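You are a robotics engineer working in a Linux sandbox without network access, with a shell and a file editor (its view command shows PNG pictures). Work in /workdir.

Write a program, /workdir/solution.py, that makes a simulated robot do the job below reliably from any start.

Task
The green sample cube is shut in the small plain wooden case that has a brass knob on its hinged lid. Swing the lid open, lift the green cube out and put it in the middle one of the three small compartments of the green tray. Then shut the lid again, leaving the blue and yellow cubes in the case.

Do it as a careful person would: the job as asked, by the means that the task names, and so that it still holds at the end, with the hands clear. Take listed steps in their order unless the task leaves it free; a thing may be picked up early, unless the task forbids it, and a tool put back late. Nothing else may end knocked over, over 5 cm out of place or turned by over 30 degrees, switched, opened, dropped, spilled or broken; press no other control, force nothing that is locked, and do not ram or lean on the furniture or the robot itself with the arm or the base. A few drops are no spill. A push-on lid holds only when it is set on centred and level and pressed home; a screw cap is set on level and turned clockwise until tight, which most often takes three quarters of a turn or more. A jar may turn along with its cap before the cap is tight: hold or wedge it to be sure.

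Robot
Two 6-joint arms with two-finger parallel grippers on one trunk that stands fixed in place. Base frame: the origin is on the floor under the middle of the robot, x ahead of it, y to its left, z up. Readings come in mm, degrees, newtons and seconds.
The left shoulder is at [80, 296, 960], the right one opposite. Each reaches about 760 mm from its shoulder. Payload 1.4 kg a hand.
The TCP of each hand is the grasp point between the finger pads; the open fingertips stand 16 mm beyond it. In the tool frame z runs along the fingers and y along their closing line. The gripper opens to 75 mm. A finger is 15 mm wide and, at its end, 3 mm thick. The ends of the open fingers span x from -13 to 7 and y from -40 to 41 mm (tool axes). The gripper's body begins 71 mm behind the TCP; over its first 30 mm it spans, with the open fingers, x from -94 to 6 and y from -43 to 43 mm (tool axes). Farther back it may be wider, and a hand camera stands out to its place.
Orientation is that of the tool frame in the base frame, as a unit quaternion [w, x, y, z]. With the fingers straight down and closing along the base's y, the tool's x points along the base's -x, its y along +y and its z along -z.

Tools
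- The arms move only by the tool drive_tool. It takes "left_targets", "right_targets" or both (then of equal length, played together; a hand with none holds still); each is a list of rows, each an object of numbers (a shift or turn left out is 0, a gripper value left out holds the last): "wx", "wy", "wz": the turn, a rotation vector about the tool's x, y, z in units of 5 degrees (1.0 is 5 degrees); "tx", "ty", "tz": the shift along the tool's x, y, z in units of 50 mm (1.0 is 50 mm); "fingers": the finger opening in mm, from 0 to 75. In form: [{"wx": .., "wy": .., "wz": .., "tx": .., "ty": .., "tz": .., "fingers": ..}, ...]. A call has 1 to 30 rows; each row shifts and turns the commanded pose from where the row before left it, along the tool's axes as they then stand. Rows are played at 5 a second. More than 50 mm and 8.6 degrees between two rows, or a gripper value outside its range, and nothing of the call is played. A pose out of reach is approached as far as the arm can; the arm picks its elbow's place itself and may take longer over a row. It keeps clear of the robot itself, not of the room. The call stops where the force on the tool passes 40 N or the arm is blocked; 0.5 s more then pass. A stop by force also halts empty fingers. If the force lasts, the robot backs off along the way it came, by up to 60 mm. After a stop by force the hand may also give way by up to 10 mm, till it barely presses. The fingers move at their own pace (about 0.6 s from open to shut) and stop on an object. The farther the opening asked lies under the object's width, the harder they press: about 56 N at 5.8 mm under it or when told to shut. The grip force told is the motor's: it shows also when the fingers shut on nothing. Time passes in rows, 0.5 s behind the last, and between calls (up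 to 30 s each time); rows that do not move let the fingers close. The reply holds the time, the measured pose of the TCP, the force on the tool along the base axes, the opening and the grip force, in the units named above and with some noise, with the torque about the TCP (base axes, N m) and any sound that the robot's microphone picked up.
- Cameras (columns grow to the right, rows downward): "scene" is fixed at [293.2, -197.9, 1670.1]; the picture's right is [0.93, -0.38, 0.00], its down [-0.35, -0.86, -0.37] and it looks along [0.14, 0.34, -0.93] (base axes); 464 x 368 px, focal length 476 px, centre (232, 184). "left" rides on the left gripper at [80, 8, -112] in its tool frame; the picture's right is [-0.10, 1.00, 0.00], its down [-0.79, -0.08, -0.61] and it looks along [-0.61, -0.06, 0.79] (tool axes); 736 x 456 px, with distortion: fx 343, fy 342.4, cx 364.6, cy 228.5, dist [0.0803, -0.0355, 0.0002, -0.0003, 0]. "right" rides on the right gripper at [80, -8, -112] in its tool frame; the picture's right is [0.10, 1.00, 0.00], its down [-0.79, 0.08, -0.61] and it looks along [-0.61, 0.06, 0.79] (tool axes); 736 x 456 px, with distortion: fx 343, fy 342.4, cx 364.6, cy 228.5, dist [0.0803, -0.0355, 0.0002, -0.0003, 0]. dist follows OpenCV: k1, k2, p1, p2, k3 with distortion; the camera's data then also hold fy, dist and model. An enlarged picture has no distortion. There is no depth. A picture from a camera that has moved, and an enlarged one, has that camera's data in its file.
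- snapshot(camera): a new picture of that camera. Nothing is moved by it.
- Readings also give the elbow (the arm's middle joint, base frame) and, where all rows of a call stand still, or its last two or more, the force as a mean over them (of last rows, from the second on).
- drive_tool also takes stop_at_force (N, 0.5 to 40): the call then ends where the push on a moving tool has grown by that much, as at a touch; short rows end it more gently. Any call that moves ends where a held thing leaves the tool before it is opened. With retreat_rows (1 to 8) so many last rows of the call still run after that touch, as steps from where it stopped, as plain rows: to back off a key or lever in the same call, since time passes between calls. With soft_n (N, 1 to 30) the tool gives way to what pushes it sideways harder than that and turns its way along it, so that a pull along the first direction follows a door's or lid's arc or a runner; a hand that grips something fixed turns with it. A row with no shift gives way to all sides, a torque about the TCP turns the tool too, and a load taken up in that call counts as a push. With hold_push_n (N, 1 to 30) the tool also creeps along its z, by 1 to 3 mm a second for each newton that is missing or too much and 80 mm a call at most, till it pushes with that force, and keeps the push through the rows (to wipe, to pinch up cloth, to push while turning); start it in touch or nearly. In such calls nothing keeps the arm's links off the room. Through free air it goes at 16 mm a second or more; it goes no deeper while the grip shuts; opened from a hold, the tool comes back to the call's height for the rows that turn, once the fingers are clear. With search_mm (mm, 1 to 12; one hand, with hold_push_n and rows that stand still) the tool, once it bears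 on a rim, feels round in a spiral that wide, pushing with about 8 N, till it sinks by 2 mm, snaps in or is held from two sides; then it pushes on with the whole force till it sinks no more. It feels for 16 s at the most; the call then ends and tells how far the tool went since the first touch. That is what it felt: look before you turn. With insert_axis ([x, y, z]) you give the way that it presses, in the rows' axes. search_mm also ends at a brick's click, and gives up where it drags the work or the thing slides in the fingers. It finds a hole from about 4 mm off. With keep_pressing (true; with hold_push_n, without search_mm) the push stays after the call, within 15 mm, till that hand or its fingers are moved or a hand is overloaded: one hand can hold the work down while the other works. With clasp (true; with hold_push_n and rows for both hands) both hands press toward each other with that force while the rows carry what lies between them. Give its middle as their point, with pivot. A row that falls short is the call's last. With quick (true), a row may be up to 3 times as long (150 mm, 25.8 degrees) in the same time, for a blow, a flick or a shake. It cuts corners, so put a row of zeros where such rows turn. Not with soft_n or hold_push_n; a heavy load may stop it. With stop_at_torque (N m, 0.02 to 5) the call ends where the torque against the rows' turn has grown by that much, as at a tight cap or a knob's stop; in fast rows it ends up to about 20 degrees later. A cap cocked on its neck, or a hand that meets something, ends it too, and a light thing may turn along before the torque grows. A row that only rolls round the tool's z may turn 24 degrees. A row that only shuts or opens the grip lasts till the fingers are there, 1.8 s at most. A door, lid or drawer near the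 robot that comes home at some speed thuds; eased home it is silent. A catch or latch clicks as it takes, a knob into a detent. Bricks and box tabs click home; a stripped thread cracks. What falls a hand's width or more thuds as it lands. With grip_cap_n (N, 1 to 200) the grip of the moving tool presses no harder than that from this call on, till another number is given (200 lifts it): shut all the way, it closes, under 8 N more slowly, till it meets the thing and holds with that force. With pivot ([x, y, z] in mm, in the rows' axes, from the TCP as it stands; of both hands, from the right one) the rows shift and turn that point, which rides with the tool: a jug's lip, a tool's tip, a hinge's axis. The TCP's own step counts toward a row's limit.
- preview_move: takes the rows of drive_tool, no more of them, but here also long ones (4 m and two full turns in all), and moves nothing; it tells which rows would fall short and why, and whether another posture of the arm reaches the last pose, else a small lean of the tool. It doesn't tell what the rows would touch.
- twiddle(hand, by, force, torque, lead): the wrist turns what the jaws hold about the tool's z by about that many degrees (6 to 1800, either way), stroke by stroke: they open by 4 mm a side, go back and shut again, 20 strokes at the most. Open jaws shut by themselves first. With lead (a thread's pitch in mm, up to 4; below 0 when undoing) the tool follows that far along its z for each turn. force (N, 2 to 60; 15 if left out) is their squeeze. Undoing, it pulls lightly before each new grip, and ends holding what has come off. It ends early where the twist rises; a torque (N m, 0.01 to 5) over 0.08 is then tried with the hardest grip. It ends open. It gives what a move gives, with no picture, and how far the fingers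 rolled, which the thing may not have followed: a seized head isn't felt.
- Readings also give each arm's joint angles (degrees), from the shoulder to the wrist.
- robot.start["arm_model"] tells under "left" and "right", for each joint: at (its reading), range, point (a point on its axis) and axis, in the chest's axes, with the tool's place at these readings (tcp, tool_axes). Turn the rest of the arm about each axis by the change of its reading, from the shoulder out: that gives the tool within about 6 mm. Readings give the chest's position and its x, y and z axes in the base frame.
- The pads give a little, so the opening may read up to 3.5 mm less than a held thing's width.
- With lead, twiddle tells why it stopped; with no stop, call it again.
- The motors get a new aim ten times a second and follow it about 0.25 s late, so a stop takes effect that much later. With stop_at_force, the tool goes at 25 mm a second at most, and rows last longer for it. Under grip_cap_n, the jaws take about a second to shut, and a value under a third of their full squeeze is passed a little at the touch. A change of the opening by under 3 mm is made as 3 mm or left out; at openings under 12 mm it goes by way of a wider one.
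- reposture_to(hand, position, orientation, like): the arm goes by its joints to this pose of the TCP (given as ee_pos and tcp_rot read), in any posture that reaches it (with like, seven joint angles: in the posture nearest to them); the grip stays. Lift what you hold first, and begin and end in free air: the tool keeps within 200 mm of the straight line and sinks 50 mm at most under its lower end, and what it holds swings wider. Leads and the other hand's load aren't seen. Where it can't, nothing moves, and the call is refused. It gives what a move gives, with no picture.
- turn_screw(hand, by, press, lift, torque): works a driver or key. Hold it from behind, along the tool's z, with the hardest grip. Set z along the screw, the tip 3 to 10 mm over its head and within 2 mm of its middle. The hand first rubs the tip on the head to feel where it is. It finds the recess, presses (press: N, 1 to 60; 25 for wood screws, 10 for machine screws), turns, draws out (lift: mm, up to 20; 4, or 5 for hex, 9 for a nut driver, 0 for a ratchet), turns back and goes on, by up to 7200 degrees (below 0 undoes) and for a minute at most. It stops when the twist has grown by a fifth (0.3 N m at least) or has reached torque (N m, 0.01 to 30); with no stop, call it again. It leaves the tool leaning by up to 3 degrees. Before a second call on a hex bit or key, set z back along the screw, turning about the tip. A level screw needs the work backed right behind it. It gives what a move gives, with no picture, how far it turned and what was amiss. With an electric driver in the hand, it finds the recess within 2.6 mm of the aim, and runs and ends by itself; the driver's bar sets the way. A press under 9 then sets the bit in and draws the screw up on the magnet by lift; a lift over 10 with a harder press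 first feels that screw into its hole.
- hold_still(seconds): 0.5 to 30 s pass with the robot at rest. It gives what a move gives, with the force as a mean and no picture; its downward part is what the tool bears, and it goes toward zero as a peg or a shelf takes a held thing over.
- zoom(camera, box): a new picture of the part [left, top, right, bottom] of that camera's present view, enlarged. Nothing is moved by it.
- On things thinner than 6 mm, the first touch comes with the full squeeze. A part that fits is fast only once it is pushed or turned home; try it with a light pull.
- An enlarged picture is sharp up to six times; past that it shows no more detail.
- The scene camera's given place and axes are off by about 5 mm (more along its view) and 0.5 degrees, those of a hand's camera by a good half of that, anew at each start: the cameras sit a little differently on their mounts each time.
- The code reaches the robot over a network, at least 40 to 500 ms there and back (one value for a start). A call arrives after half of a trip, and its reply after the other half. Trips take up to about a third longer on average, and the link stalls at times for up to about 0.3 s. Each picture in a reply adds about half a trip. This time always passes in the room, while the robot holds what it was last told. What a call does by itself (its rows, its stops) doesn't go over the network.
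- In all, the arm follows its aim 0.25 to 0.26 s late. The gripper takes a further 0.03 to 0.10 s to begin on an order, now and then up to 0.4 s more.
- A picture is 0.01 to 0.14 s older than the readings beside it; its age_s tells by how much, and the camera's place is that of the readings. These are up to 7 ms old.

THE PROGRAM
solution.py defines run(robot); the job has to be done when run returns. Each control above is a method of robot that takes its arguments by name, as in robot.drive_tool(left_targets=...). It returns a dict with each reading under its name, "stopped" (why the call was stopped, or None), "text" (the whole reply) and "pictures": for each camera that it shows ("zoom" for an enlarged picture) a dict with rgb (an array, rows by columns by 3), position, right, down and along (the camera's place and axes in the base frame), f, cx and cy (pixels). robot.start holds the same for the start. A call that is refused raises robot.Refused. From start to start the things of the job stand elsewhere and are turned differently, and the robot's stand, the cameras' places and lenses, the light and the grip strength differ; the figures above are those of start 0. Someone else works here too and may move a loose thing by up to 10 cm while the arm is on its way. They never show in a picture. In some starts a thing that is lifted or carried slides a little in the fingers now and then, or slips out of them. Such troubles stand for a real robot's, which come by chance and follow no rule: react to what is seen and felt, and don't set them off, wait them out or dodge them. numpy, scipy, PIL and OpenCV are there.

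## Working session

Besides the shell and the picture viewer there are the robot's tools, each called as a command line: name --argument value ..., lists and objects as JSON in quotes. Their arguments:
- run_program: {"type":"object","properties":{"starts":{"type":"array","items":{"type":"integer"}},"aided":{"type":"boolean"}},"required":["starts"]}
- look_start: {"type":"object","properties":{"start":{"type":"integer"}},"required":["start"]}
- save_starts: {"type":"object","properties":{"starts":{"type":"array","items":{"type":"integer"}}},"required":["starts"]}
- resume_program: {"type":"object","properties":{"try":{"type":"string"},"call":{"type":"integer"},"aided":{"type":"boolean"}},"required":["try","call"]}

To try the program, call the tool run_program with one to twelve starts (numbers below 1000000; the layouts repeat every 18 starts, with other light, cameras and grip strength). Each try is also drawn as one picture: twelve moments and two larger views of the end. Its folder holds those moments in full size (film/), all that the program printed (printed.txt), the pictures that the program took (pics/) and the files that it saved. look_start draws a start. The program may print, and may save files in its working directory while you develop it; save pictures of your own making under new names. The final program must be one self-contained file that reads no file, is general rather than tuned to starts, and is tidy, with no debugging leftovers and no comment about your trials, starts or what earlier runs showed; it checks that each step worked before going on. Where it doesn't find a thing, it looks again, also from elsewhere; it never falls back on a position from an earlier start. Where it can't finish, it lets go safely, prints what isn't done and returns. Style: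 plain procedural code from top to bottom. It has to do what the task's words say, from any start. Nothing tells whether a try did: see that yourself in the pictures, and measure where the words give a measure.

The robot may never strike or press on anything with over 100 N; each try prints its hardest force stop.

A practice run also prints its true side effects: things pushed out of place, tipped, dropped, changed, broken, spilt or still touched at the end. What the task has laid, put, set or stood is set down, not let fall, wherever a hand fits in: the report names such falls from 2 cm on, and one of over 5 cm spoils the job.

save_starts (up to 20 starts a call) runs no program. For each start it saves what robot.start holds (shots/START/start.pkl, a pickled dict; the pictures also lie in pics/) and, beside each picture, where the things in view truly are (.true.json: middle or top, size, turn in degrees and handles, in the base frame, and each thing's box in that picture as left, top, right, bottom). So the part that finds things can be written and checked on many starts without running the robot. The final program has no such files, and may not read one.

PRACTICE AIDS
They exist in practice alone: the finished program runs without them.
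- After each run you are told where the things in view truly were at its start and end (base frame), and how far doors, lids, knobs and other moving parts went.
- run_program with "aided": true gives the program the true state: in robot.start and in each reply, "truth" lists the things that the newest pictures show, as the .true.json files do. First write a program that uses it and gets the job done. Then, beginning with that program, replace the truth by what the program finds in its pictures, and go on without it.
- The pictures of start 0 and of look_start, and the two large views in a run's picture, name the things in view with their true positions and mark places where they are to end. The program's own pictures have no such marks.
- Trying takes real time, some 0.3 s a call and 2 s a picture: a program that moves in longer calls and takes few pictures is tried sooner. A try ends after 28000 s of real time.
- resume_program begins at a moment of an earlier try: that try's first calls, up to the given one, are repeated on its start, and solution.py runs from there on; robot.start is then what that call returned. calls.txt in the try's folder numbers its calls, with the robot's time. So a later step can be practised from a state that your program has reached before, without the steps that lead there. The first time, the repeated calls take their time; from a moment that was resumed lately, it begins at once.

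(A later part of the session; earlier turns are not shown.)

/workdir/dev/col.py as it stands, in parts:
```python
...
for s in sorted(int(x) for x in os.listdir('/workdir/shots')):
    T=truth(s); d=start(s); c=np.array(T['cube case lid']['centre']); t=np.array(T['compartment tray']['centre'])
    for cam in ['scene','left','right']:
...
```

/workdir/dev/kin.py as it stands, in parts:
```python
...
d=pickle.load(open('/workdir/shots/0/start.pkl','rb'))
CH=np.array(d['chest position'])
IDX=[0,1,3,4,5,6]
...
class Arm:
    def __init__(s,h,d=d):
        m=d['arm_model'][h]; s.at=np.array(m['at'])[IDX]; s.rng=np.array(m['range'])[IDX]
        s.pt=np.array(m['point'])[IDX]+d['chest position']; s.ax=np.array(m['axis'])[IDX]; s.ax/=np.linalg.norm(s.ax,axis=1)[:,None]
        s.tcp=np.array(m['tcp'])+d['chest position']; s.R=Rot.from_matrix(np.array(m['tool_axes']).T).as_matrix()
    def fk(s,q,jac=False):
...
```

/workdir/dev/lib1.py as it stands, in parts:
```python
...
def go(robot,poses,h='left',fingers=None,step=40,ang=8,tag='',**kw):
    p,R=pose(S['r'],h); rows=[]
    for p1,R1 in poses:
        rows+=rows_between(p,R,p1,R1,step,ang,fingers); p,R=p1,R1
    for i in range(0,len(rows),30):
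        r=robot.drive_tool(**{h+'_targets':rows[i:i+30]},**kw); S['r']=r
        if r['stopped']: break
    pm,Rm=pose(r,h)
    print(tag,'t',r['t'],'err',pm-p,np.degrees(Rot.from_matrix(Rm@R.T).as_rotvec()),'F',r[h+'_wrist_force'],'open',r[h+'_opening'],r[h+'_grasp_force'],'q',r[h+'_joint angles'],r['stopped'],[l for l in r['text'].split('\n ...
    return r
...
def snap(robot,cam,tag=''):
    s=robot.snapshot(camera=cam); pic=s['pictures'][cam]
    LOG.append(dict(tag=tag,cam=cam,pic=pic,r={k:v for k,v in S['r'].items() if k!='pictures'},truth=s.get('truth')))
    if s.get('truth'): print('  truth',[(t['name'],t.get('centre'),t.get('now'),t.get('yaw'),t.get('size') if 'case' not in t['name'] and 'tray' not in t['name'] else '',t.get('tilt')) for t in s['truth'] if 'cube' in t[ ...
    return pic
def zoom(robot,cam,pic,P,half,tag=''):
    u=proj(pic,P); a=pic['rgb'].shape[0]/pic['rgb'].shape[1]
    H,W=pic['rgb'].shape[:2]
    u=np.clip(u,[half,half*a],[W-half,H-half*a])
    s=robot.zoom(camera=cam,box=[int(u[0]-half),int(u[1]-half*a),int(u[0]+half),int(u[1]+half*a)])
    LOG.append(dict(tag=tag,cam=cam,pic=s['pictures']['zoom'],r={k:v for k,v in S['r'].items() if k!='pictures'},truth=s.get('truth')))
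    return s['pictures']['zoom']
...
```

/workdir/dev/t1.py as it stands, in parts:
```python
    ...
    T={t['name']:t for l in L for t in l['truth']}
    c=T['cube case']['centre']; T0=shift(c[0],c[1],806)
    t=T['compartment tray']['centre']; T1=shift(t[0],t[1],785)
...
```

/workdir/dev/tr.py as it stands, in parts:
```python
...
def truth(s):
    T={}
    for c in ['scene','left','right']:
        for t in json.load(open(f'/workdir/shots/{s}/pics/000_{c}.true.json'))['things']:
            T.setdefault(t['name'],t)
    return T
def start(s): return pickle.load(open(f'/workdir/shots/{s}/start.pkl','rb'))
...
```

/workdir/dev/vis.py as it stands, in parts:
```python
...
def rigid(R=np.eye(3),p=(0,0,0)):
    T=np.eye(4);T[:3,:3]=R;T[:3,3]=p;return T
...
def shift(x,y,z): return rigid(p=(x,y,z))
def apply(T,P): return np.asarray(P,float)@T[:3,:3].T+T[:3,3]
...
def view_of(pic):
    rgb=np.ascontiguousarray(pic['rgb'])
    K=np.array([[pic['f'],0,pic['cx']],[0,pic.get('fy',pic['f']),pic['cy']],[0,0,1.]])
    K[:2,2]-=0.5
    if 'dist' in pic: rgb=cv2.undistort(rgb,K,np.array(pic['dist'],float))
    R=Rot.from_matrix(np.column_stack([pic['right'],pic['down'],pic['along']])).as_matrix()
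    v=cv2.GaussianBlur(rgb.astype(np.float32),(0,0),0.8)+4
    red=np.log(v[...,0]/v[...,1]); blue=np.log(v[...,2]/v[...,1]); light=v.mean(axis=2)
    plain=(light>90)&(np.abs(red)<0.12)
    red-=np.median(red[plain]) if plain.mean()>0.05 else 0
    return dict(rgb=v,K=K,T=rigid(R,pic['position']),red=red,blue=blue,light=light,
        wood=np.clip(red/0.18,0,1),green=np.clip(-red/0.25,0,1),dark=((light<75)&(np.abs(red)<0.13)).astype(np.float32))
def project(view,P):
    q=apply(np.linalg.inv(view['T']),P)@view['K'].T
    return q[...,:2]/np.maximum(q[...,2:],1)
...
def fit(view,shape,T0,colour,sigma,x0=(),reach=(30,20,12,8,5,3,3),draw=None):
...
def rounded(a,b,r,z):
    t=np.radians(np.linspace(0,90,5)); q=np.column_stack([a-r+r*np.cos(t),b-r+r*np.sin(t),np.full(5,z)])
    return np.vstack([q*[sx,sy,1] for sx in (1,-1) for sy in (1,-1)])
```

View /workdir/dev/m.png

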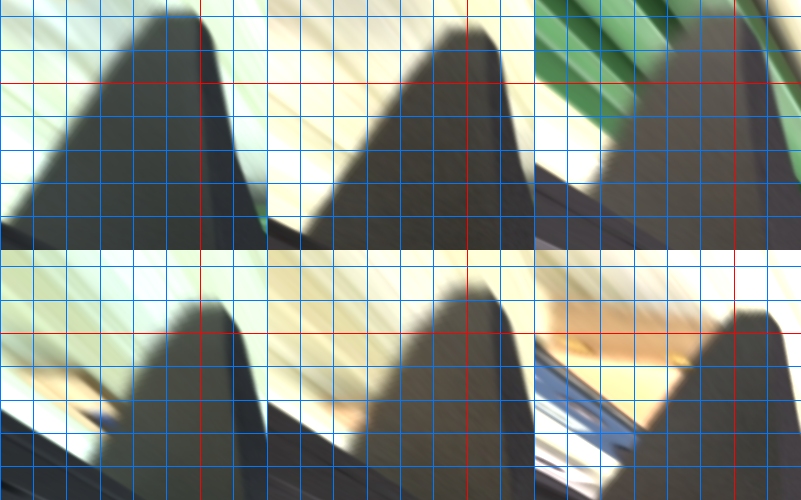

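```bash
cd /workdir/dev; cat > t2.py <<'E'
import pickle,numpy as np,cv2
np.set_printoptions(precision=2,suppress=True,linewidth=200)
im=np.full((700,1400,3),255,np.uint8)
cols=[(255,0,0),(0,160,0),(0,0,255),(200,0,200),(0,160,200),(0,0,0)]
for k,s in enumerate([2,7]):
    rec=pickle.load(open(f'/workdir/runs/007_start{s}/rec.pkl','rb'))
    qc=np.array([r[0] for r in rec]);qm=np.array([r[1] for r in rec])
    print('start',s); 
    for i in [0,1,11,27,39,40]+list(range(41,53)): print(i,qm[i]-qc[i])
    for j in range(6):
        ox,oy=30+460*(j%3),170+340*(j//3)
        for q,c in ((qc,(150,150,150)),(qm,cols[k*2])):
            pts=np.column_stack([ox+np.arange(41)*10,oy+40-(q[:41,j]-qc[0,j])*70]).astype(np.int32)
            cv2.polylines(im,[pts],False,c,1); [cv2.circle(im,tuple(p),2,c,-1) for p in pts]
        cv2.putText(im,'J%d'%(j+1),(ox,oy-120),0,.7,(0,0,0))
cv2.imwrite('m.png',im)
E
python3 t2.py
```

```text
start 2
0 [ 0.09  0.26 -0.49  0.7   0.35  0.22]
1 [ 0.08  0.31 -0.6   0.75  0.35  0.21]
11 [-0.03 -0.86  0.07 -0.16 -0.14 -0.09]
27 [0.18 0.71 0.28 0.46 0.34 0.31]
39 [-0.2  -1.05  0.28 -0.21 -0.23 -0.37]
40 [-0.19 -1.06  0.33 -0.26 -0.23 -0.35]
41 [ 0.13 -0.86  0.76  0.78  0.22  0.12]
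42 [ 0.11 -0.86  0.71  0.83  0.21  0.11]
43 [-0.53  0.65  0.01  0.   -0.67 -0.59]
44 [-0.52  0.66  0.02 -0.02 -0.66 -0.58]
45 [-0.4   0.3   0.54 -0.71 -0.7  -0.52]
46 [-0.39  0.3   0.61 -0.78 -0.7  -0.52]
47 [-0.14 -0.61  0.27  0.3   0.01  0.09]
48 [-0.16 -0.6   0.23  0.33  0.    0.07]
49 [ 0.05 -0.5   0.02  0.82  0.4   0.13]
50 [ 0.03 -0.55  0.13  0.66  0.39  0.13]
51 [-0.21  1.   -0.73  0.35 -0.15 -0.45]
52 [-0.23  1.1  -0.88  0.51 -0.27 -0.44]
start 7
0 [ 0.47 -0.29 -0.6   0.25  0.69  0.45]
1 [ 0.47 -0.35 -0.5   0.21  0.69  0.45]
11 [-0.28 -0.66 -0.04 -0.23 -0.32  0.01]
27 [0.13 0.84 0.37 0.16 0.07 0.16]
39 [-0.2  -0.52 -0.24 -0.03 -0.06 -0.2 ]
40 [-0.19 -0.46 -0.36  0.15 -0.1  -0.3 ]
41 [ 0.12 -0.45  0.44  0.12  0.16  0.11]
42 [ 0.11 -0.49  0.51 -0.02  0.15  0.1 ]
43 [ 0.06  0.88 -0.31 -0.38  0.4   0.03]
44 [ 0.04  0.89 -0.29 -0.41  0.24 -0.05]
45 [-0.16  0.84 -0.53 -0.02 -0.27 -0.31]
46 [-0.1   0.84 -0.49 -0.07 -0.23 -0.26]
47 [ 0.19 -0.74  0.49  0.15  0.26  0.47]
48 [ 0.22 -0.72  0.47  0.16  0.39  0.46]
49 [-0.03 -0.61  0.09  0.88  0.09  0.11]
50 [ 0.01 -0.61  0.07  0.89  0.26  0.21]
51 [-0.39  0.67  0.2  -0.55 -0.28 -0.41]
52 [-0.35  0.64  0.19 -0.51 -0.26 -0.39]
```

View /workdir/dev/m.png

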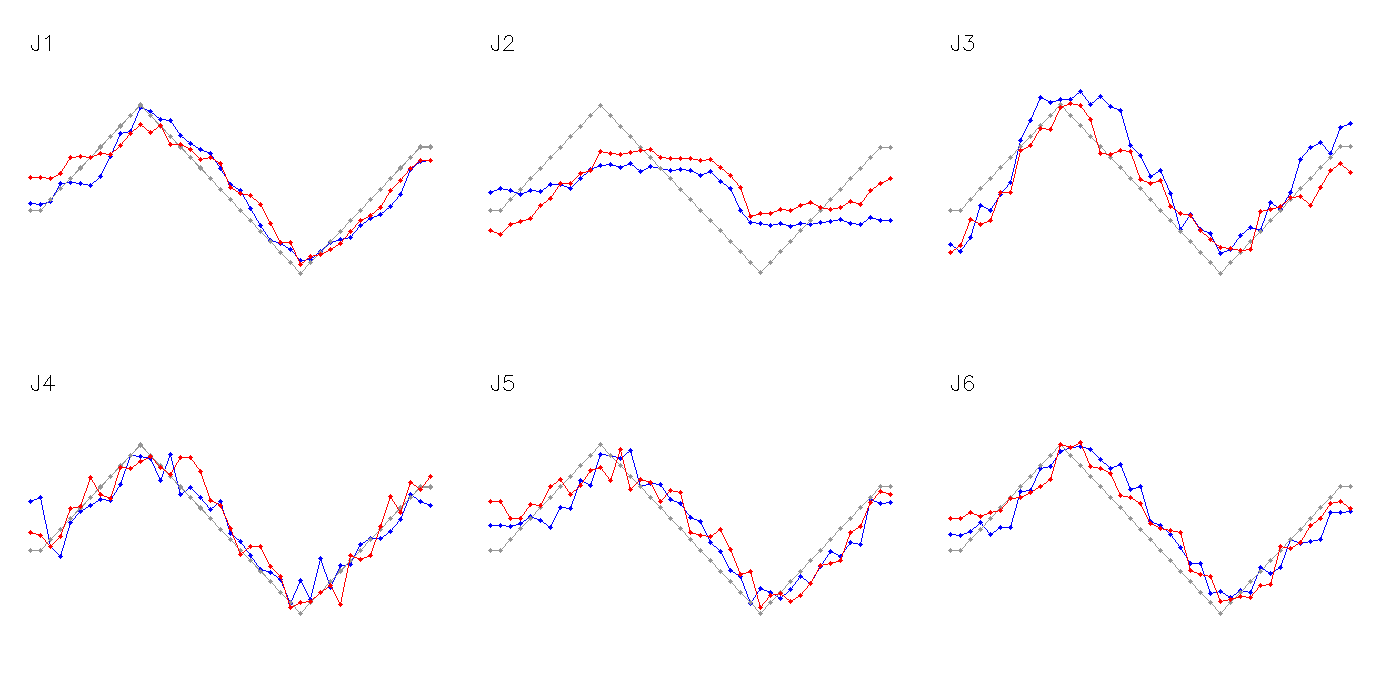

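```bash
cd /workdir/dev; cat > t3.py <<'E'
from vis import *; from tr import *
np.set_printoptions(precision=1,suppress=True,linewidth=200)
ims=[]
tray=lambda a=120,b=150,r=18,dz=-1,dz2=-4,fa=110,fb=140,fr=12:[np.vstack([rounded(a,b,r,dz),rounded(a,b,r,dz2),rounded(fa,fb,fr,-35)])]
for s in [1,2,3,4]:
    L=pickle.load(open(f'/workdir/runs/006_start{s}/log.pkl','rb'))
    T={t['name']:t for l in L for t in l['truth']}
    t=T['compartment tray']['centre']; T1=shift(t[0],t[1],785)
    for i in (2,11,12,13):
        v=view_of(L[i]['pic']); v['dark']*=v['light']<60
        T_,x,sc=fit(v,tray,T1,'green',[20,20,20,5,5,5] if i>2 else [20,20,20,.5,.5,5],reach=(40,30,20,12,8,5,3,3))
        T2,x,sc=fit(v,tray,T_,'green',[2,2,2,.5,.5,.5,.01,.01,5,2,3,5,5,5],x0=(120,150,18,-1,-4,110,140,12),reach=(5,3,3,2,2))
        print(s,i,x[6:],np.array(sc))
        if i==2 and s in (1,4):
            X,Y=np.meshgrid(np.arange(-130,130,.4),np.arange(160,-160,-.4))
            u=project(v,apply(T_,np.stack([X,Y,X*0-4],-1))).astype(np.float32)
            im=np.clip(cv2.remap(v['rgb'],u[...,0],u[...,1],1)*1.5,0,255).astype(np.uint8)
            for x in range(-120,130,20):
              for y in range(-140,160,20): cv2.circle(im,(int((x+130)/.4),int((160-y)/.4)),1+(x==0 or y==0),(255,0,0),-1)
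            ims.append(im); print('cam',v['T'][:3,3]-T_[:3,3])
cv2.imwrite('m.png',np.hstack(ims)[...,::-1])
E
python3 t3.py; cat > t4.py <<'E'
from vis import *; from tr import *
np.set_printoptions(precision=2,suppress=True,linewidth=200)
P0=np.array([4,-4,2,5.5,-13,3,6,-29,5.,15.5])
def fingers(a0,b0,t0,a1,b1,t1,a2,b2,t2,z0):
    return [np.array([(x,s*y,z) for z,a,b,t in [(z0,a0,b0,t0),(8,a1,b1,t1),(-15,a2,b2,t2)] for x in (a,b) for y in (37.5,37.5+t)]) for s in (1,-1)]
V=[]
for s in sorted(int(x) for x in os.listdir('/workdir/shots')):
  d=start(s)
  for h in ('left','right'):
    v=view_of(d['pictures'][h]); q=d[h+'_tcp_rot']; T=rigid(Rot.from_quat(q[1:]+q[:1]).as_matrix(),d[h+'_ee_pos'])
    v['shade']=np.clip(-np.log(v['light']/160)*1.5+np.minimum(v['red'],0)*2,0,3); v['dark']*=0
    V.append(({k:v[k] for k in ('rgb','K','T','red','shade','dark')},T))
P=P0.copy()
for it in range(5):
    X=[];Q=[];SC=[]
    for v,T in V:
        T_,x,sc=fit(v,lambda:fingers(*P),T,'shade',[5,5,5,.01,.01,.01],reach=(25,15,8,4,3,2)); X.append(x[:3]); SC.append(sc)
        T_,x,sc=fit(v,fingers,T_,'shade',[.3,.3,.3,.01,.01,.01]+[.7]*10,x0=P,reach=(3,2,2)); Q.append(x[6:])
    X=np.array(X);m=X.mean(0); print(it,'mean',m,X[::2].mean(0),X[1::2].mean(0),'sd',X.std(0),'score',np.percentile(np.array(SC)[:,0],[0,10,50,100]),np.median(SC,0))
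    P=np.median(Q,0); P[[0,1,3,4,6,7]]+=m[0]*0.7; P[9]+=m[2]*0.7; print(P)
ims=[]
for v,T in V[:6]:
    dr=np.clip(v['rgb'],0,255).astype(np.uint8); fit(v,lambda:fingers(*P),T,'shade',[5,5,5,.01,.01,.01],reach=(25,15,8,4,3,2),draw=dr); ims.append(dr[150:290,190:540])
cv2.imwrite('m2.png',cv2.resize(np.vstack([np.hstack(ims[i:i+2]) for i in (0,2,4)]),None,fx=1.5,fy=1.5)[...,::-1])
E
python3 t4.py
```

```text
1 2 [120.  150.   16.7  -1.   -4.  110.  140.   12. ] [150.  150.    0.1]
cam [ -6.9 109.9 898.9]
1 11 [120.  150.   16.7  -1.2  -3.1 109.6 140.    8.9] [107.  109.    0.3]
1 12 [120.  150.   16.   -0.9  -4.2 110.3 138.6  12. ] [110.  123.    0.3]
1 13 [120.  150.   14.5  -1.4  -3.  111.  140.5  11.2] [ 94.  102.    0.3]
2 2 [120.  150.   15.5  -1.3  -3.1 110.  140.   12. ] [179.  179.    0.1]
2 11 [120.  150.   17.   -1.2  -3.4 110.2 140.2   8.8] [118.  119.    0.2]
2 12 [120.  150.   16.5  -1.9  -4.1 110.4 139.    9.4] [128.  137.    0.3]
2 13 [120.  150.   14.8  -1.6  -3.3 110.9 139.   10.5] [110.  116.    0.3]
3 2 [120.  150.   16.5  -1.1  -4.  110.  140.   12. ] [144.  144.    0.2]
3 11 [120.  150.   17.6  -1.2  -3.1 111.6 140.5  12.7] [107.  107.    0.2]
3 12 [120.  150.   17.1  -1.5  -3.2 111.5 138.5  11.2] [104.  112.    0.3]
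3 13 [120.  150.   15.4  -1.7  -2.9 110.9 140.7  12. ] [89.  95.   0.3]
4 2 [120.  150.   16.6  -0.8  -4.7 110.  140.   12. ] [202.  203.    0.2]
cam [-185.5  127.9  908.3]
4 11 [120.  150.   17.   -1.3  -2.5 110.4 141.1  11.5] [133.  137.    0.3]
4 12 [120.  150.   16.6  -1.   -3.7 110.4 139.5  12. ] [123.  138.    0.2]
4 13 [120.  150.   14.7  -1.6  -2.8 111.  140.1  10.9] [116.  121.    0.3]
0 mean [1.71 0.08 0.34] [2.22 0.21 0.06] [ 1.2  -0.06  0.62] sd [2.79 1.84 2.87] score [46. 49. 52. 58.] [52.   90.    0.43]
[  5.13  -2.92   2.31   6.52 -11.91   2.93   7.65 -28.04   5.82  15.18]
1 mean [0.46 0.07 0.19] [ 0.97  0.24 -0.09] [-0.05 -0.09  0.47] sd [2.79 1.84 2.87] score [54.  56.  58.5 63. ] [58.5  91.    0.33]
[  5.58  -2.75   2.55   6.74 -11.66   3.02   7.92 -27.83   6.08  15.02]
2 mean [0.07 0.07 0.08] [ 0.59  0.23 -0.18] [-0.44 -0.09  0.33] sd [2.79 1.84 2.88] score [53. 56. 59. 64.] [59.   92.    0.27]
[  5.73  -2.86   2.67   6.74 -11.65   3.04   7.88 -27.84   6.28  14.91]
3 mean [-0.02  0.07  0.03] [ 0.49  0.22 -0.22] [-0.54 -0.08  0.28] sd [2.8  1.84 2.88] score [53. 56. 60. 65.] [60.   93.    0.25]
[  5.77  -3.03   2.72   6.72 -11.69   3.04   7.74 -27.89   6.44  14.83]
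4 mean [-0.05  0.07 -0.01] [ 0.46  0.21 -0.26] [-0.56 -0.08  0.23] sd [2.81 1.84 2.89] score [54. 57. 60. 65.] [60.   93.    0.24]
[  5.78  -3.21   2.71   6.68 -11.72   3.04   7.59 -27.93   6.58  14.77]
```

View /workdir/dev/m.png

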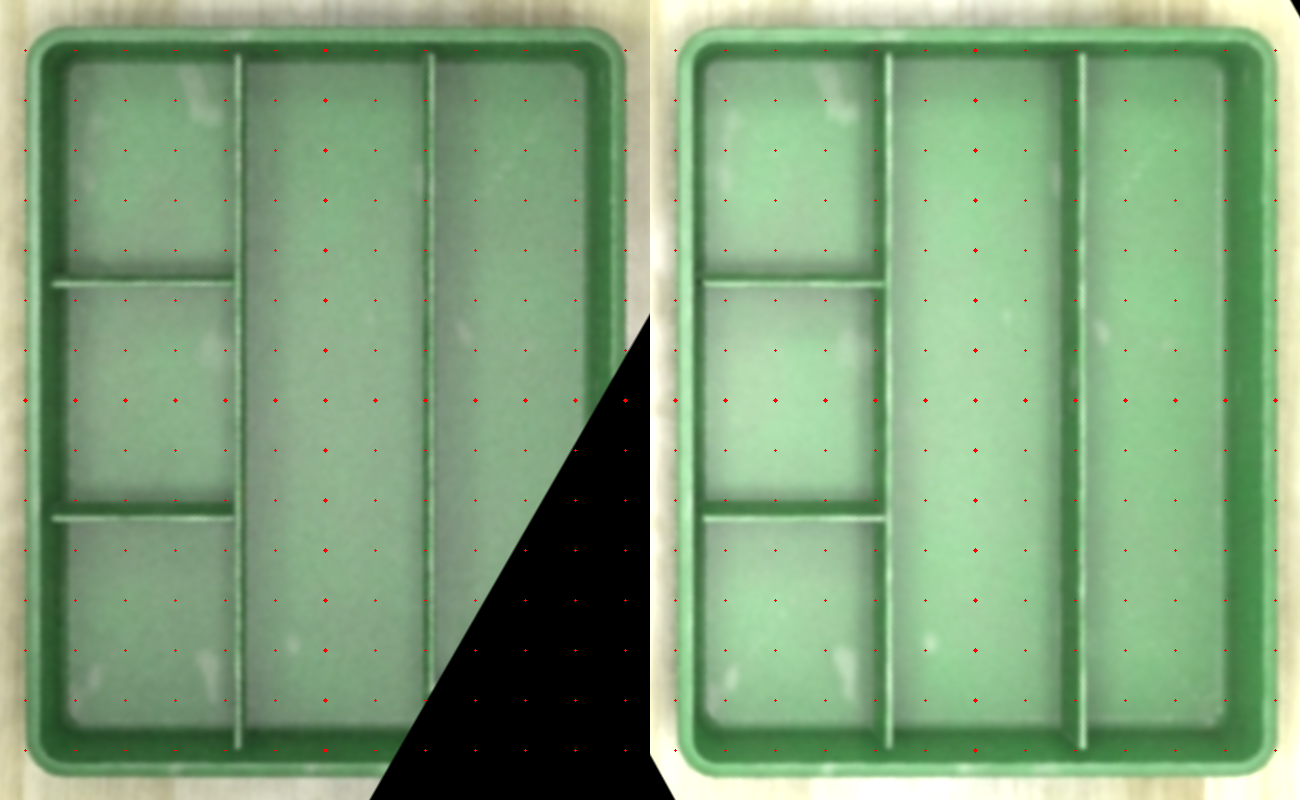

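View /workdir/dev/m2.png

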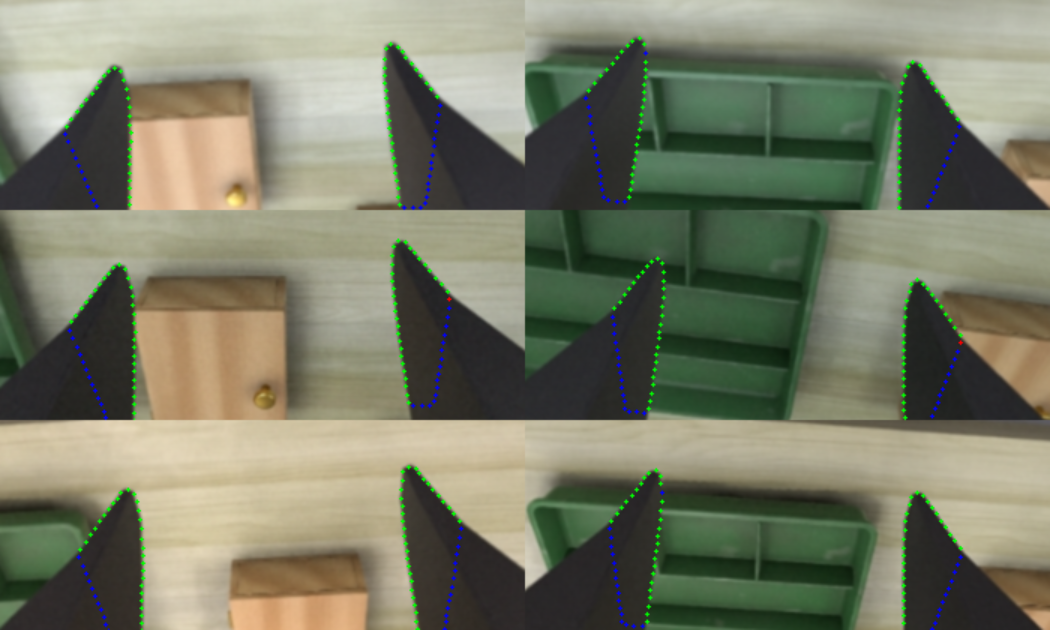

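```bash
cd /workdir; cat > dev/main.py <<'E'
"""Open the wooden case, put its green cube in the tray's middle small compartment, shut the case.

The scene camera tells where the things are. Close to a thing, its outline in the hand camera
corrects the arm's readings. After every step the scene is surveyed again, and the next step is
chosen by what is seen. Poses are 4 x 4 matrices; lengths are in mm and angles in degrees.
"""
import itertools
from types import SimpleNamespace

import cv2
import numpy as np
from scipy.ndimage import gaussian_filter1d, map_coordinates
from scipy.spatial.transform import Rotation

# ---------------------------------------------------------------- geometry


def rigid(rotation, position=(0, 0, 0)):
    pose = np.eye(4)
    pose[:3, :3], pose[:3, 3] = rotation, position
    return pose


def shift(x, y, z):
    return rigid(np.eye(3), (x, y, z))


def turn(axis, angle):
    return rigid(Rotation.from_euler(axis, angle, degrees=True).as_matrix())


def spin(vector):
    return Rotation.from_rotvec(vector, degrees=True).as_matrix()


def spin_of(pose):
    return Rotation.from_matrix(pose[:3, :3]).as_rotvec(degrees=True)


def between(a, b):
    """Pose b as seen from pose a."""
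    return np.linalg.inv(a) @ b


def apply(pose, points):
    return np.asarray(points, float) @ pose[:3, :3].T + pose[:3, 3]


def distance(a, b):
    return np.linalg.norm(a[:3, 3] - b[:3, 3])


def yaw_of(pose):
    return np.degrees(np.arctan2(pose[1, 0] - pose[0, 1], pose[0, 0] + pose[1, 1]))


def levelled(pose):
    return shift(*pose[:3, 3]) @ turn("z", yaw_of(pose))


def pointing(heading, tilt):
    """Fingers down, then tilted forward toward the heading; they close level, across it."""
    return turn("z", heading) @ turn("y", 180 - tilt)


def in_steps(poses, step, angle=6):
    """The way through the poses in short steps, without the first pose."""
    way = []
    for a, b in zip(poses, poses[1:]):
        change = between(a, b)
        vector = spin_of(change)
        count = int(max(distance(a, b) / step, np.linalg.norm(vector) / angle)) + 1
        for part in np.arange(1, count + 1) / count:
            way.append(a @ rigid(spin(vector * part), change[:3, 3] * part))
    return way


def box(*spans):
    return np.array(list(itertools.product(*spans)), float)


def rounded(half_x, half_y, radius, z):
    arc = np.radians(np.linspace(0, 90, 5))
    corner = np.column_stack([half_x - radius * (1 - np.cos(arc)),
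                              half_y - radius * (1 - np.sin(arc)), np.full(5, z)])
    return np.vstack([corner * sign for sign in box((-1, 1), (-1, 1), (1,))])


# ---------------------------------------------------------------- shapes

# The case: origin in the middle of its foot, x along the hinge, y toward the knob.
CASE = box((-75, 75), (-58, 58), (0, 48))
CASE_WALLS = [box((-75, -67), (-58, 58), (0, 48)), box((67, 75), (-58, 58), (0, 48)),
              box((-75, 75), (-58, -50), (0, 48)), box((-75, 75), (50, 58), (0, 48))]
HINGE = shift(0, -59.5, 48)
LID = box((-75, 75), (1.5, 117.5), (0, 8))
KNOB = shift(0, 101.5, 22)
KNOB_BOX = box((-9, 9), (92.5, 110.5), (8, 26))
LID_OPEN = 105

# The tray: origin in the middle of its foot, the small compartments toward -x.
TRAY = np.vstack([rounded(120, 150, 16.5, 33.8), rounded(120, 150, 16.5, 31.7),
                  rounded(110.5, 140, 11, 0)])
TRAY_WALLS = [box((-120, -110), (-150, 150), (0, 35)), box((110, 120), (-150, 150), (0, 35)),
              box((-120, 120), (-150, -140), (0, 35)), box((-120, 120), (140, 150), (0, 35)),
              box((-37, -33), (-140, 140), (0, 31)), box((40, 44), (-140, 140), (0, 31)),
              box((-110, -35), (-49, -45), (0, 31)), box((-110, -35), (45, 49), (0, 31))]
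COMPARTMENT = shift(-73, 0, 4)
COMPARTMENT_HALF = (37, 45)

CUBE = box((-15, 15), (-15, 15), (-15, 15))

# Sections of a finger in the tool frame: z, least x, greatest x, thickness.
FINGER = np.array([(14.8, -3.2, 5.8, 2.7), (8, -11.7, 6.7, 3), (-15, -28, 7.6, 6.6),
                   (-45, -52, 8, 14), (-71, -94, 8, 22)])
PALM = box((-94, 8), (-50, 50), (-101, -71))
# Balls (x, y, z, radius) that cover the palm, the wrist, the camera and its stalk.
HAND_BALLS = np.array([(x, y, -88, 18) for x in (-78, -44, -10) for y in (-34, 0, 34)]
                      + [(-44, 0, -130, 45), (-44, 0, -170, 50), (25, 0, -125, 14),
                         (50, 0, -125, 14), (88, 0, -122, 26)], float)

KNOB_FORCE, CUBE_FORCE = 15, 30
JOINTS = [0, 1, 3, 4, 5, 6]
JOINT_SLACK = np.array([0.2, 0.6, 0.15, 0.2, 0.25, 0.3])


def lid_pose(angle):
    return HINGE @ turn("x", angle)


def shape_of(name, angle=0):
    """A thing as convex parts, each given by its corners."""
    if name == "case":
        return [CASE, apply(lid_pose(angle), LID)]
    return [TRAY] if name == "tray" else [CUBE]


def finger_parts(opening, sections):
    return [np.array([(x, side * (opening / 2 + y), z) for z, low, high, thickness in sections
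                      for x in (low, high) for y in (0, thickness)]) for side in (1, -1)]


# ---------------------------------------------------------------- pictures


def colour_ratios(rgb):
    smooth = cv2.GaussianBlur(rgb.astype(np.float32), (0, 0), 0.8) + 4
    return smooth, np.log(smooth[..., 0] / smooth[..., 1]), np.log(smooth[..., 2] / smooth[..., 1])


def colour_cast(picture):
    """The camera's tint, taken from the bright table top."""
    smooth, red, blue = colour_ratios(picture["rgb"])
    bright = smooth[..., 1] > np.percentile(smooth[..., 1], 70)
    return np.median(red[bright]), np.median(blue[bright]) + 0.13


def make_view(picture, cast):
    """A picture without distortion, its camera, and a map of each colour that matters."""
    rgb = np.ascontiguousarray(picture["rgb"])
    height, width = rgb.shape[:2]
    lens = np.array([[picture["f"], 0, picture["cx"] - 0.5],
                     [0, picture.get("fy", picture["f"]), picture["cy"] - 0.5], [0, 0, 1]])
    hidden = np.zeros((height, width), np.uint8)
    if picture.get("dist") is not None:
        u, v = cv2.initUndistortRectifyMap(lens, np.array(picture["dist"], float), None, lens,
                                           (width, height), cv2.CV_32FC1)
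        rgb = cv2.remap(rgb, u, v, cv2.INTER_LINEAR, borderMode=cv2.BORDER_REPLICATE)
        hidden[(u < 0) | (v < 0) | (u > width - 1) | (v > height - 1)] = 1
    smooth, red, blue = colour_ratios(rgb)
    red, blue = red - cast[0], blue - cast[1]
    not_blue = np.clip((0.05 - blue) / 0.12, 0, 1)
    maps = {"case": np.clip(red / 0.18, 0, 1) * np.clip((0.8 - red) / 0.2, 0, 1),
            "tray": np.clip(-red / 0.25, 0, 1) * not_blue,
            "cube": np.clip((np.minimum(blue, -0.1) - red - 0.1) / 0.4, 0, 1) * not_blue,
            "finger": np.clip(2 * np.minimum(red, 0) - 1.5 * np.log(smooth.mean(axis=2) / 160), 0, 3)}
    axes = np.column_stack([picture["right"], picture["down"], picture["along"]])
    pose = rigid(Rotation.from_matrix(axes).as_matrix(), picture["position"])
    return SimpleNamespace(rgb=smooth, blue=blue, maps=maps, hidden=hidden, lens=lens, pose=pose,
                           sway=0.4)


def project(view, points):
    rays = apply(np.linalg.inv(view.pose), points) @ view.lens.T
    return rays[..., :2] / np.maximum(rays[..., 2:], 1)


def sample(image, pixels, outside=0):
    return map_coordinates(image, [pixels[..., 1], pixels[..., 0]], order=1, cval=outside,
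                           mode="constant" if outside else "nearest")


def is_hidden(view, pixels):
    return sample(view.hidden, pixels, outside=1) > 0


def silhouette(view, parts, pose):
    mask = np.zeros_like(view.hidden)
    for part in parts:
        pixels = np.clip(project(view, apply(pose, part)), -5000, 5000)
        cv2.fillConvexPoly(mask, cv2.convexHull(np.int32(pixels * 8)), 1, shift=3)
    return mask


def hide(view, parts, pose):
    view.hidden |= cv2.dilate(silhouette(view, parts, pose), np.ones((7, 7), np.uint8))


def outline(view, parts, pose):
    """Points on a shape's visible outline, as weights of its corners, and their outward normals."""
    corners = np.vstack(parts)
    pixels = project(view, apply(pose, corners)).astype(np.float32)
    firsts = np.cumsum([0] + [len(part) for part in parts])
    hulls = [a + cv2.convexHull(pixels[a:b], returnPoints=False)[:, 0]
             for a, b in zip(firsts, firsts[1:])]
    weights, normals = [], []
    for hull in hulls:
        others = [pixels[other] for other in hulls if other is not hull]
        for a, b in zip(hull, np.roll(hull, -1)):
            edge = pixels[b] - pixels[a]
            length = np.linalg.norm(edge)
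            count = int(min(length / 5 + 0.7, 60))
            for part in (np.arange(count) + 0.5) / max(count, 1):
                weight = np.zeros(len(corners))
                weight[a], weight[b] = 1 - part, part
                normal = np.array([edge[1], -edge[0]]) / length
                beside = tuple(map(float, pixels[a] + part * edge + 1.5 * normal))
                if all(cv2.pointPolygonTest(other, beside, False) < 0 for other in others):
                    weights.append(weight)
                    normals.append(normal)
    weights, normals = np.reshape(weights, (-1, len(corners))), np.reshape(normals, (-1, 2))
    pixels = project(view, apply(pose, weights @ corners))
    seen = ~is_hidden(view, pixels - 3 * normals) & ~is_hidden(view, pixels + 3 * normals)
    return weights[seen], normals[seen]


def edge_offsets(view, colour, pixels, normals, reach):
    """How far along each normal the colour ends, and whether it does."""
    offsets = np.arange(-reach - 3, reach + 3.1, 0.5)
    lines = pixels[:, None] + offsets[:, None] * normals[:, None]
    fall = -gaussian_filter1d(sample(view.maps[colour], lines), 2, axis=1, order=1)
    fall *= (np.abs(offsets) <= reach) & ~is_hidden(view, lines)
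    best = np.argmax(fall * (1 - 0.5 * (offsets / reach) ** 2), axis=1)
    contrast = sum(gaussian_filter1d(sample(view.rgb[..., c], lines), 1.5, axis=1, order=1) ** 2
                   for c in range(3))
    weight = contrast ** 2 * np.exp(-(offsets - offsets[best, None]) ** 2) + 1e-12
    return weight @ offsets / weight.sum(axis=1), fall[np.arange(len(best)), best] > 0.04


def fit(view, colour, shape, pose, spread, angle=0, reach=30):
    """Lay a shape's outline on the edges of its colour.

    spread tells how unsure the pose is: three shifts and three turns in its own axes, then the
    lid's angle. The result holds the pose, that angle, and the count and share of the outline's
    points that met an edge.
    """
    def placed(x):
        return shape(angle + x[6]), pose @ rigid(spin(x[3:6]), x[:3])

    def pixels_at(x, weights):
        parts, there = placed(x)
        return project(view, apply(there, weights @ np.vstack(parts)))

    x, prior, met = np.zeros(7), 1 / np.square(spread, dtype=float), np.zeros(1, bool)
    for span in [r for r in (45, 30, 30, 20, 20, 12, 12, 8, 5, 3, 3) if r <= reach]:
        weights, normals = outline(view, *placed(x))
        if len(weights) < 8:
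            met = np.zeros(1, bool)
            break
        pixels = pixels_at(x, weights)
        offsets, found = edge_offsets(view, colour, pixels, normals, span)
        slopes = np.column_stack([((pixels_at(x + 0.01 * unit, weights) - pixels) * normals).sum(axis=1)
                                  for unit in np.eye(7)]) / 0.01
        step = np.zeros(7)
        for scale in (span, span / 2, span / 4, span / 4):
            trust = found / (1 + ((offsets - slopes @ step) / scale) ** 2) ** 2 / (0.37 * span) ** 2
            step = np.linalg.solve(slopes.T @ (trust[:, None] * slopes) + np.diag(prior),
                                   slopes.T @ (trust * offsets) - prior * x)
        x += step
        met = found & (np.abs(offsets - slopes @ step) < 1.5)
    return SimpleNamespace(pose=placed(x)[1], angle=angle + x[6], count=met.sum(), share=met.mean())


# ---------------------------------------------------------------- finding things


def fit_thing(view, name, pose, angle=0, doubt=15, reach=30):
    """Fit a thing that stands level near this pose; doubt is how far off it may be."""
    spread = [doubt] * 3 + [view.sway, view.sway, 6, 4]
    if name == "cube":
        spread = [doubt, doubt, min(doubt, 5), 0.7, 0.7, 15, 1]
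    return fit(view, name, lambda lid: shape_of(name, lid), pose, spread, angle, reach)


def is_good(found, name):
    return found.share > 0.65 and found.count >= (10 if name == "cube" else 30)


def blobs(view, name, least):
    """The largest patches of a thing's colour, with their holes filled."""
    mask = np.uint8((view.maps[name] > 0.5) & (view.hidden == 0))
    mask = cv2.morphologyEx(mask, cv2.MORPH_OPEN, np.ones((3, 3), np.uint8))
    contours = cv2.findContours(mask, cv2.RETR_EXTERNAL, cv2.CHAIN_APPROX_SIMPLE)[0]
    return [cv2.drawContours(np.zeros_like(mask), [contour], 0, 1, cv2.FILLED)
            for contour in sorted(contours, key=cv2.contourArea, reverse=True)[:5]
            if cv2.contourArea(contour) >= least]


def lay_over(view, parts, yaw, blob, height):
    """Put a shape where it covers the blob. Without a height, its size tells how far it is."""
    def middle_and_area(mask):
        moments = cv2.moments(mask, True)
        return np.array([moments["m10"], moments["m01"]]) / max(moments["m00"], 1), moments["m00"]

    middle, area = middle_and_area(blob)
    aim, depth, eye = middle.copy(), 700.0, view.pose[:3, 3]
    for _ in range(5):
        ray = view.pose[:3, :3] @ np.linalg.solve(view.lens, [*aim, 1])
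        if height is not None:
            depth = (height - eye[2]) / min(ray[2], -0.05)
        pose = shift(*(eye + depth * ray)) @ turn("z", yaw)
        mask = silhouette(view, parts, pose) & (1 - view.hidden)
        own_middle, own_area = middle_and_area(mask)
        if own_area == 0:
            return 0, pose
        aim += middle - own_middle
        depth *= np.sqrt(own_area / area)
    return (mask & blob).sum() / (mask | blob).sum(), pose


def search(view, name, table):
    """Everything in the picture that has the thing's colour and shape, the best match first."""
    height = None if table is None else table + (18 if name == "cube" else 0)
    guesses = [(yaw, 0) for yaw in range(0, 90 if name == "cube" else 180, 15)]
    if name == "case":
        guesses += [(yaw, LID_OPEN) for yaw in range(0, 360, 15)]
    results = []
    for blob in blobs(view, name, 40 if name == "cube" else 800):
        laid = [(*lay_over(view, shape_of(name, angle), yaw, blob, height), angle)
                for yaw, angle in guesses]
        for overlap, pose, angle in sorted(laid, key=lambda guess: -guess[0])[:4]:
            if overlap > 0.5:
                reach = max(8, 0.2 * np.sqrt(blob.sum()))
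                found = fit_thing(view, name, pose, angle, 15 if table else 40, reach)
                results.append(found)
    return sorted([found for found in results if is_good(found, name)], key=lambda f: -f.share)


def front_mark(view, name, pose):
    """How clearly the knob, or the tray's short dividers, show where this pose puts them."""
    if name == "case":
        grid = box(np.arange(-10, 11), np.arange(-10, 11), (0,))
        pixels = project(view, apply(pose @ HINGE @ KNOB, grid))
        if is_hidden(view, pixels).mean() > 0.3:
            return 0
        lid = project(view, apply(pose @ shift(0, 0, 56), grid * 3))
        return np.median(sample(view.blue, lid)) - np.percentile(sample(view.blue, pixels), 15) - 0.12
    marks = []
    for y in (-47, 47):
        grid = box(np.arange(-95, -50, 3), y + np.arange(-12, 13), (26,)).reshape(-1, 25, 3)
        pixels = project(view, apply(pose, grid))
        if is_hidden(view, pixels).mean() < 0.1:
            profile = np.log(sample(view.rgb[..., 0], pixels)).mean(axis=0)
            marks.append(np.ptp(profile - np.linspace(profile[0], profile[-1], 25)) - 0.12)
    return np.mean(marks) if marks else 0


def face_forward(view, name, found, before):
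    """Settle which way round a symmetric outline stands. False if that can't be told."""
    if name == "cube" or found.angle > 20:
        return True
    other = found.pose @ turn("z", 180)
    if before is not None:
        vote = 90 - abs(yaw_of(between(before, found.pose)))
    else:
        vote = front_mark(view, name, found.pose) - front_mark(view, name, other)
    if vote < 0:
        found.pose = other
    return abs(vote) > 0.05


def inside(job, name, pose):
    """Whether a place lies within the walls of the case or the tray."""
    if name not in job.things:
        return False
    place = between(job.things[name], pose)[:2, 3]
    return np.all(np.abs(place) < shape_of(name)[0].max(axis=0)[:2] - 8)


def is_inlay(job, view, found):
    """A green square with wood all round it, outside the case, is no cube."""
    ring = silhouette(view, [CUBE * (1.7, 1.7, 1)], found.pose) > silhouette(view, [CUBE * 1.2], found.pose)
    return not inside(job, "case", found.pose) and (view.maps["case"][ring] > 0.5).mean() > 0.4


def discover(job, view, name):
    """Search a whole picture for a thing; the best fit, or None."""
    for found in search(view, name, job.table):
        if name == "cube" and is_inlay(job, view, found):
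            continue
        if face_forward(view, name, found, job.known.get(name)):
            return found
    return None


def note(job, name, found):
    job.things[name] = job.known[name] = levelled(found.pose)
    if name == "case":
        job.lid = found.angle
        if job.table is None:
            job.table = found.pose[2, 3]


def scene_view(job, whole=None, points=None):
    """A picture from the scene camera; given a whole one, an enlargement round the points."""
    if whole is None:
        return make_view(job.robot.snapshot(camera="scene")["pictures"]["scene"], job.casts["scene"])
    pixels = project(whole, points)
    size = np.array(whole.hidden.shape[::-1])
    half = size * min(0.5, max(np.max((np.ptp(pixels, axis=0) / 2 + 10) / size), 0.1))
    middle = np.clip((pixels.min(axis=0) + pixels.max(axis=0)) / 2, half, size - half)
    corners = [int(value) for value in (*(middle - half), *(middle + half))]
    return make_view(job.robot.zoom(camera="scene", box=corners)["pictures"]["zoom"], job.casts["scene"])


def find_in_scene(job, whole, name):
    for rough in search(whole, name, job.table)[:4]:
        view = scene_view(job, whole, apply(rough.pose, np.vstack(shape_of(name, rough.angle))))
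        found = fit_thing(view, name, rough.pose, rough.angle, reach=12)
        if not is_good(found, name) or (name == "cube" and is_inlay(job, view, found)):
            continue
        if face_forward(view, name, found, job.known.get(name)):
            note(job, name, found)
            return True
    return False


# ---------------------------------------------------------------- the arms


def make_arm(start, side):
    """An arm's chain of joints, its commanded pose, and what corrects its readings."""
    model = start["arm_model"][side]
    chest = rigid(np.transpose(start["chest axes"]), start["chest position"])
    axes = np.array(model["axis"])[JOINTS] @ chest[:3, :3].T
    tool = rigid(Rotation.from_matrix(np.transpose(model["tool_axes"])).as_matrix(), model["tcp"])
    arm = SimpleNamespace(side=side, zero=np.array(model["at"])[JOINTS], tool=chest @ tool,
                          limits=np.array(model["range"])[JOINTS],
                          points=apply(chest, np.array(model["point"])[JOINTS]),
                          axes=axes / np.linalg.norm(axes, axis=1, keepdims=True),
                          twist=np.eye(3), offset=np.zeros(3), eye=None, held=None)
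    read_arm(arm, start)
    arm.command = arm.reading
    return arm


def read_arm(arm, reply):
    w, x, y, z = reply[arm.side + "_tcp_rot"]
    arm.reading = rigid(Rotation.from_quat([x, y, z, w]).as_matrix(), reply[arm.side + "_ee_pos"])
    arm.angles = np.array(reply[arm.side + "_joint angles"])[JOINTS]
    arm.opening = reply[arm.side + "_opening"]


def hand_pose(arm):
    return rigid(arm.twist @ arm.reading[:3, :3], arm.reading[:3, 3] + arm.offset)


def as_reading(arm, pose):
    return rigid(arm.twist.T @ pose[:3, :3], pose[:3, 3] - arm.offset)


def forward(arm, angles):
    """The tool's pose at these joint angles, and how it moves with each joint."""
    chain, axes, points = np.eye(4), [], []
    for axis, point, rotation in zip(arm.axes, arm.points, spin(arm.axes * (angles - arm.zero)[:, None])):
        axes.append(chain[:3, :3] @ axis)
        points.append(apply(chain, point))
        chain = chain @ rigid(rotation, point - rotation @ point)
    pose = chain @ arm.tool
    return pose, np.vstack([np.radians(np.cross(axes, pose[:3, 3] - points).T), 3 * np.transpose(axes)])


def inverse(arm, reading, angles):
    """Joint angles that give this reading, sought from the given ones; None if out of reach."""
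    for _ in range(25):
        pose, slopes = forward(arm, angles)
        error = np.append(reading[:3, 3] - pose[:3, 3], 3 * spin_of(reading[:3, :3] @ pose[:3, :3].T))
        if np.linalg.norm(error) < 0.1:
            return angles
        step = np.linalg.solve(slopes.T @ slopes + 0.02 * np.eye(6), slopes.T @ error)
        angles = np.clip(angles + step * min(1, 25 / np.abs(step).max()), *arm.limits.T)
    return None


def joint_room(arm, poses):
    """How far the joints stay from their stops, and the elbow from straight, over these poses."""
    room, angles = 90, np.array([30, 40, 90, 30, 90, 0.0])
    for pose in poses:
        angles = inverse(arm, as_reading(arm, pose), angles)
        if angles is None:
            return -1
        room = min(room, *(angles - arm.limits[:, 0]), *(arm.limits[:, 1] - angles), angles[2] - 28)
    return room


def drive(job, arm, rows, **options):
    reply = job.robot.drive_tool(**{arm.side + "_targets": rows}, **options)
    for each in job.arms.values():
        read_arm(each, reply)
    return not reply["stopped"]


def move(job, arm, poses, step=30):
    """Take the hand through these poses. Each joint is led ahead by its friction's slack."""
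    way = [as_reading(arm, pose) for pose in in_steps([hand_pose(arm)] + poses, step)]
    for first in range(0, len(way), 30):
        angles = inverse(arm, arm.reading, arm.angles)
        commanded = inverse(arm, arm.command, arm.angles)
        lead = np.zeros(6) if angles is None or commanded is None else commanded - angles
        low = np.clip(lead, -2.5 * JOINT_SLACK, -JOINT_SLACK)
        high = np.clip(lead, JOINT_SLACK, 2.5 * JOINT_SLACK)
        rows, command, angles = [], arm.command, arm.angles if angles is None else angles
        for reading in way[first:first + 30]:
            before, angles = angles, inverse(arm, reading, angles)
            if angles is None:
                return False
            lead = np.clip(lead + 2 * (angles - before), low, high)
            for pose in in_steps([command, forward(arm, angles + lead)[0]], 48, 8.4):
                change, command = between(command, pose), pose
                values = [*(change[:3, 3] / 50), *(spin_of(change) / 5)]
                rows.append(dict(zip(("tx", "ty", "tz", "wx", "wy", "wz"), map(float, values))))
        played = all(drive(job, arm, rows[i:i + 30]) for i in range(0, len(rows), 30))
        if not played or distance(arm.reading, command) > 30:
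            arm.command = arm.reading
            return False
        arm.command = command
    return True


def settle(job, arm, pose, within=2):
    """Go to a pose slowly and correct until the hand rests there, or a few tries are spent."""
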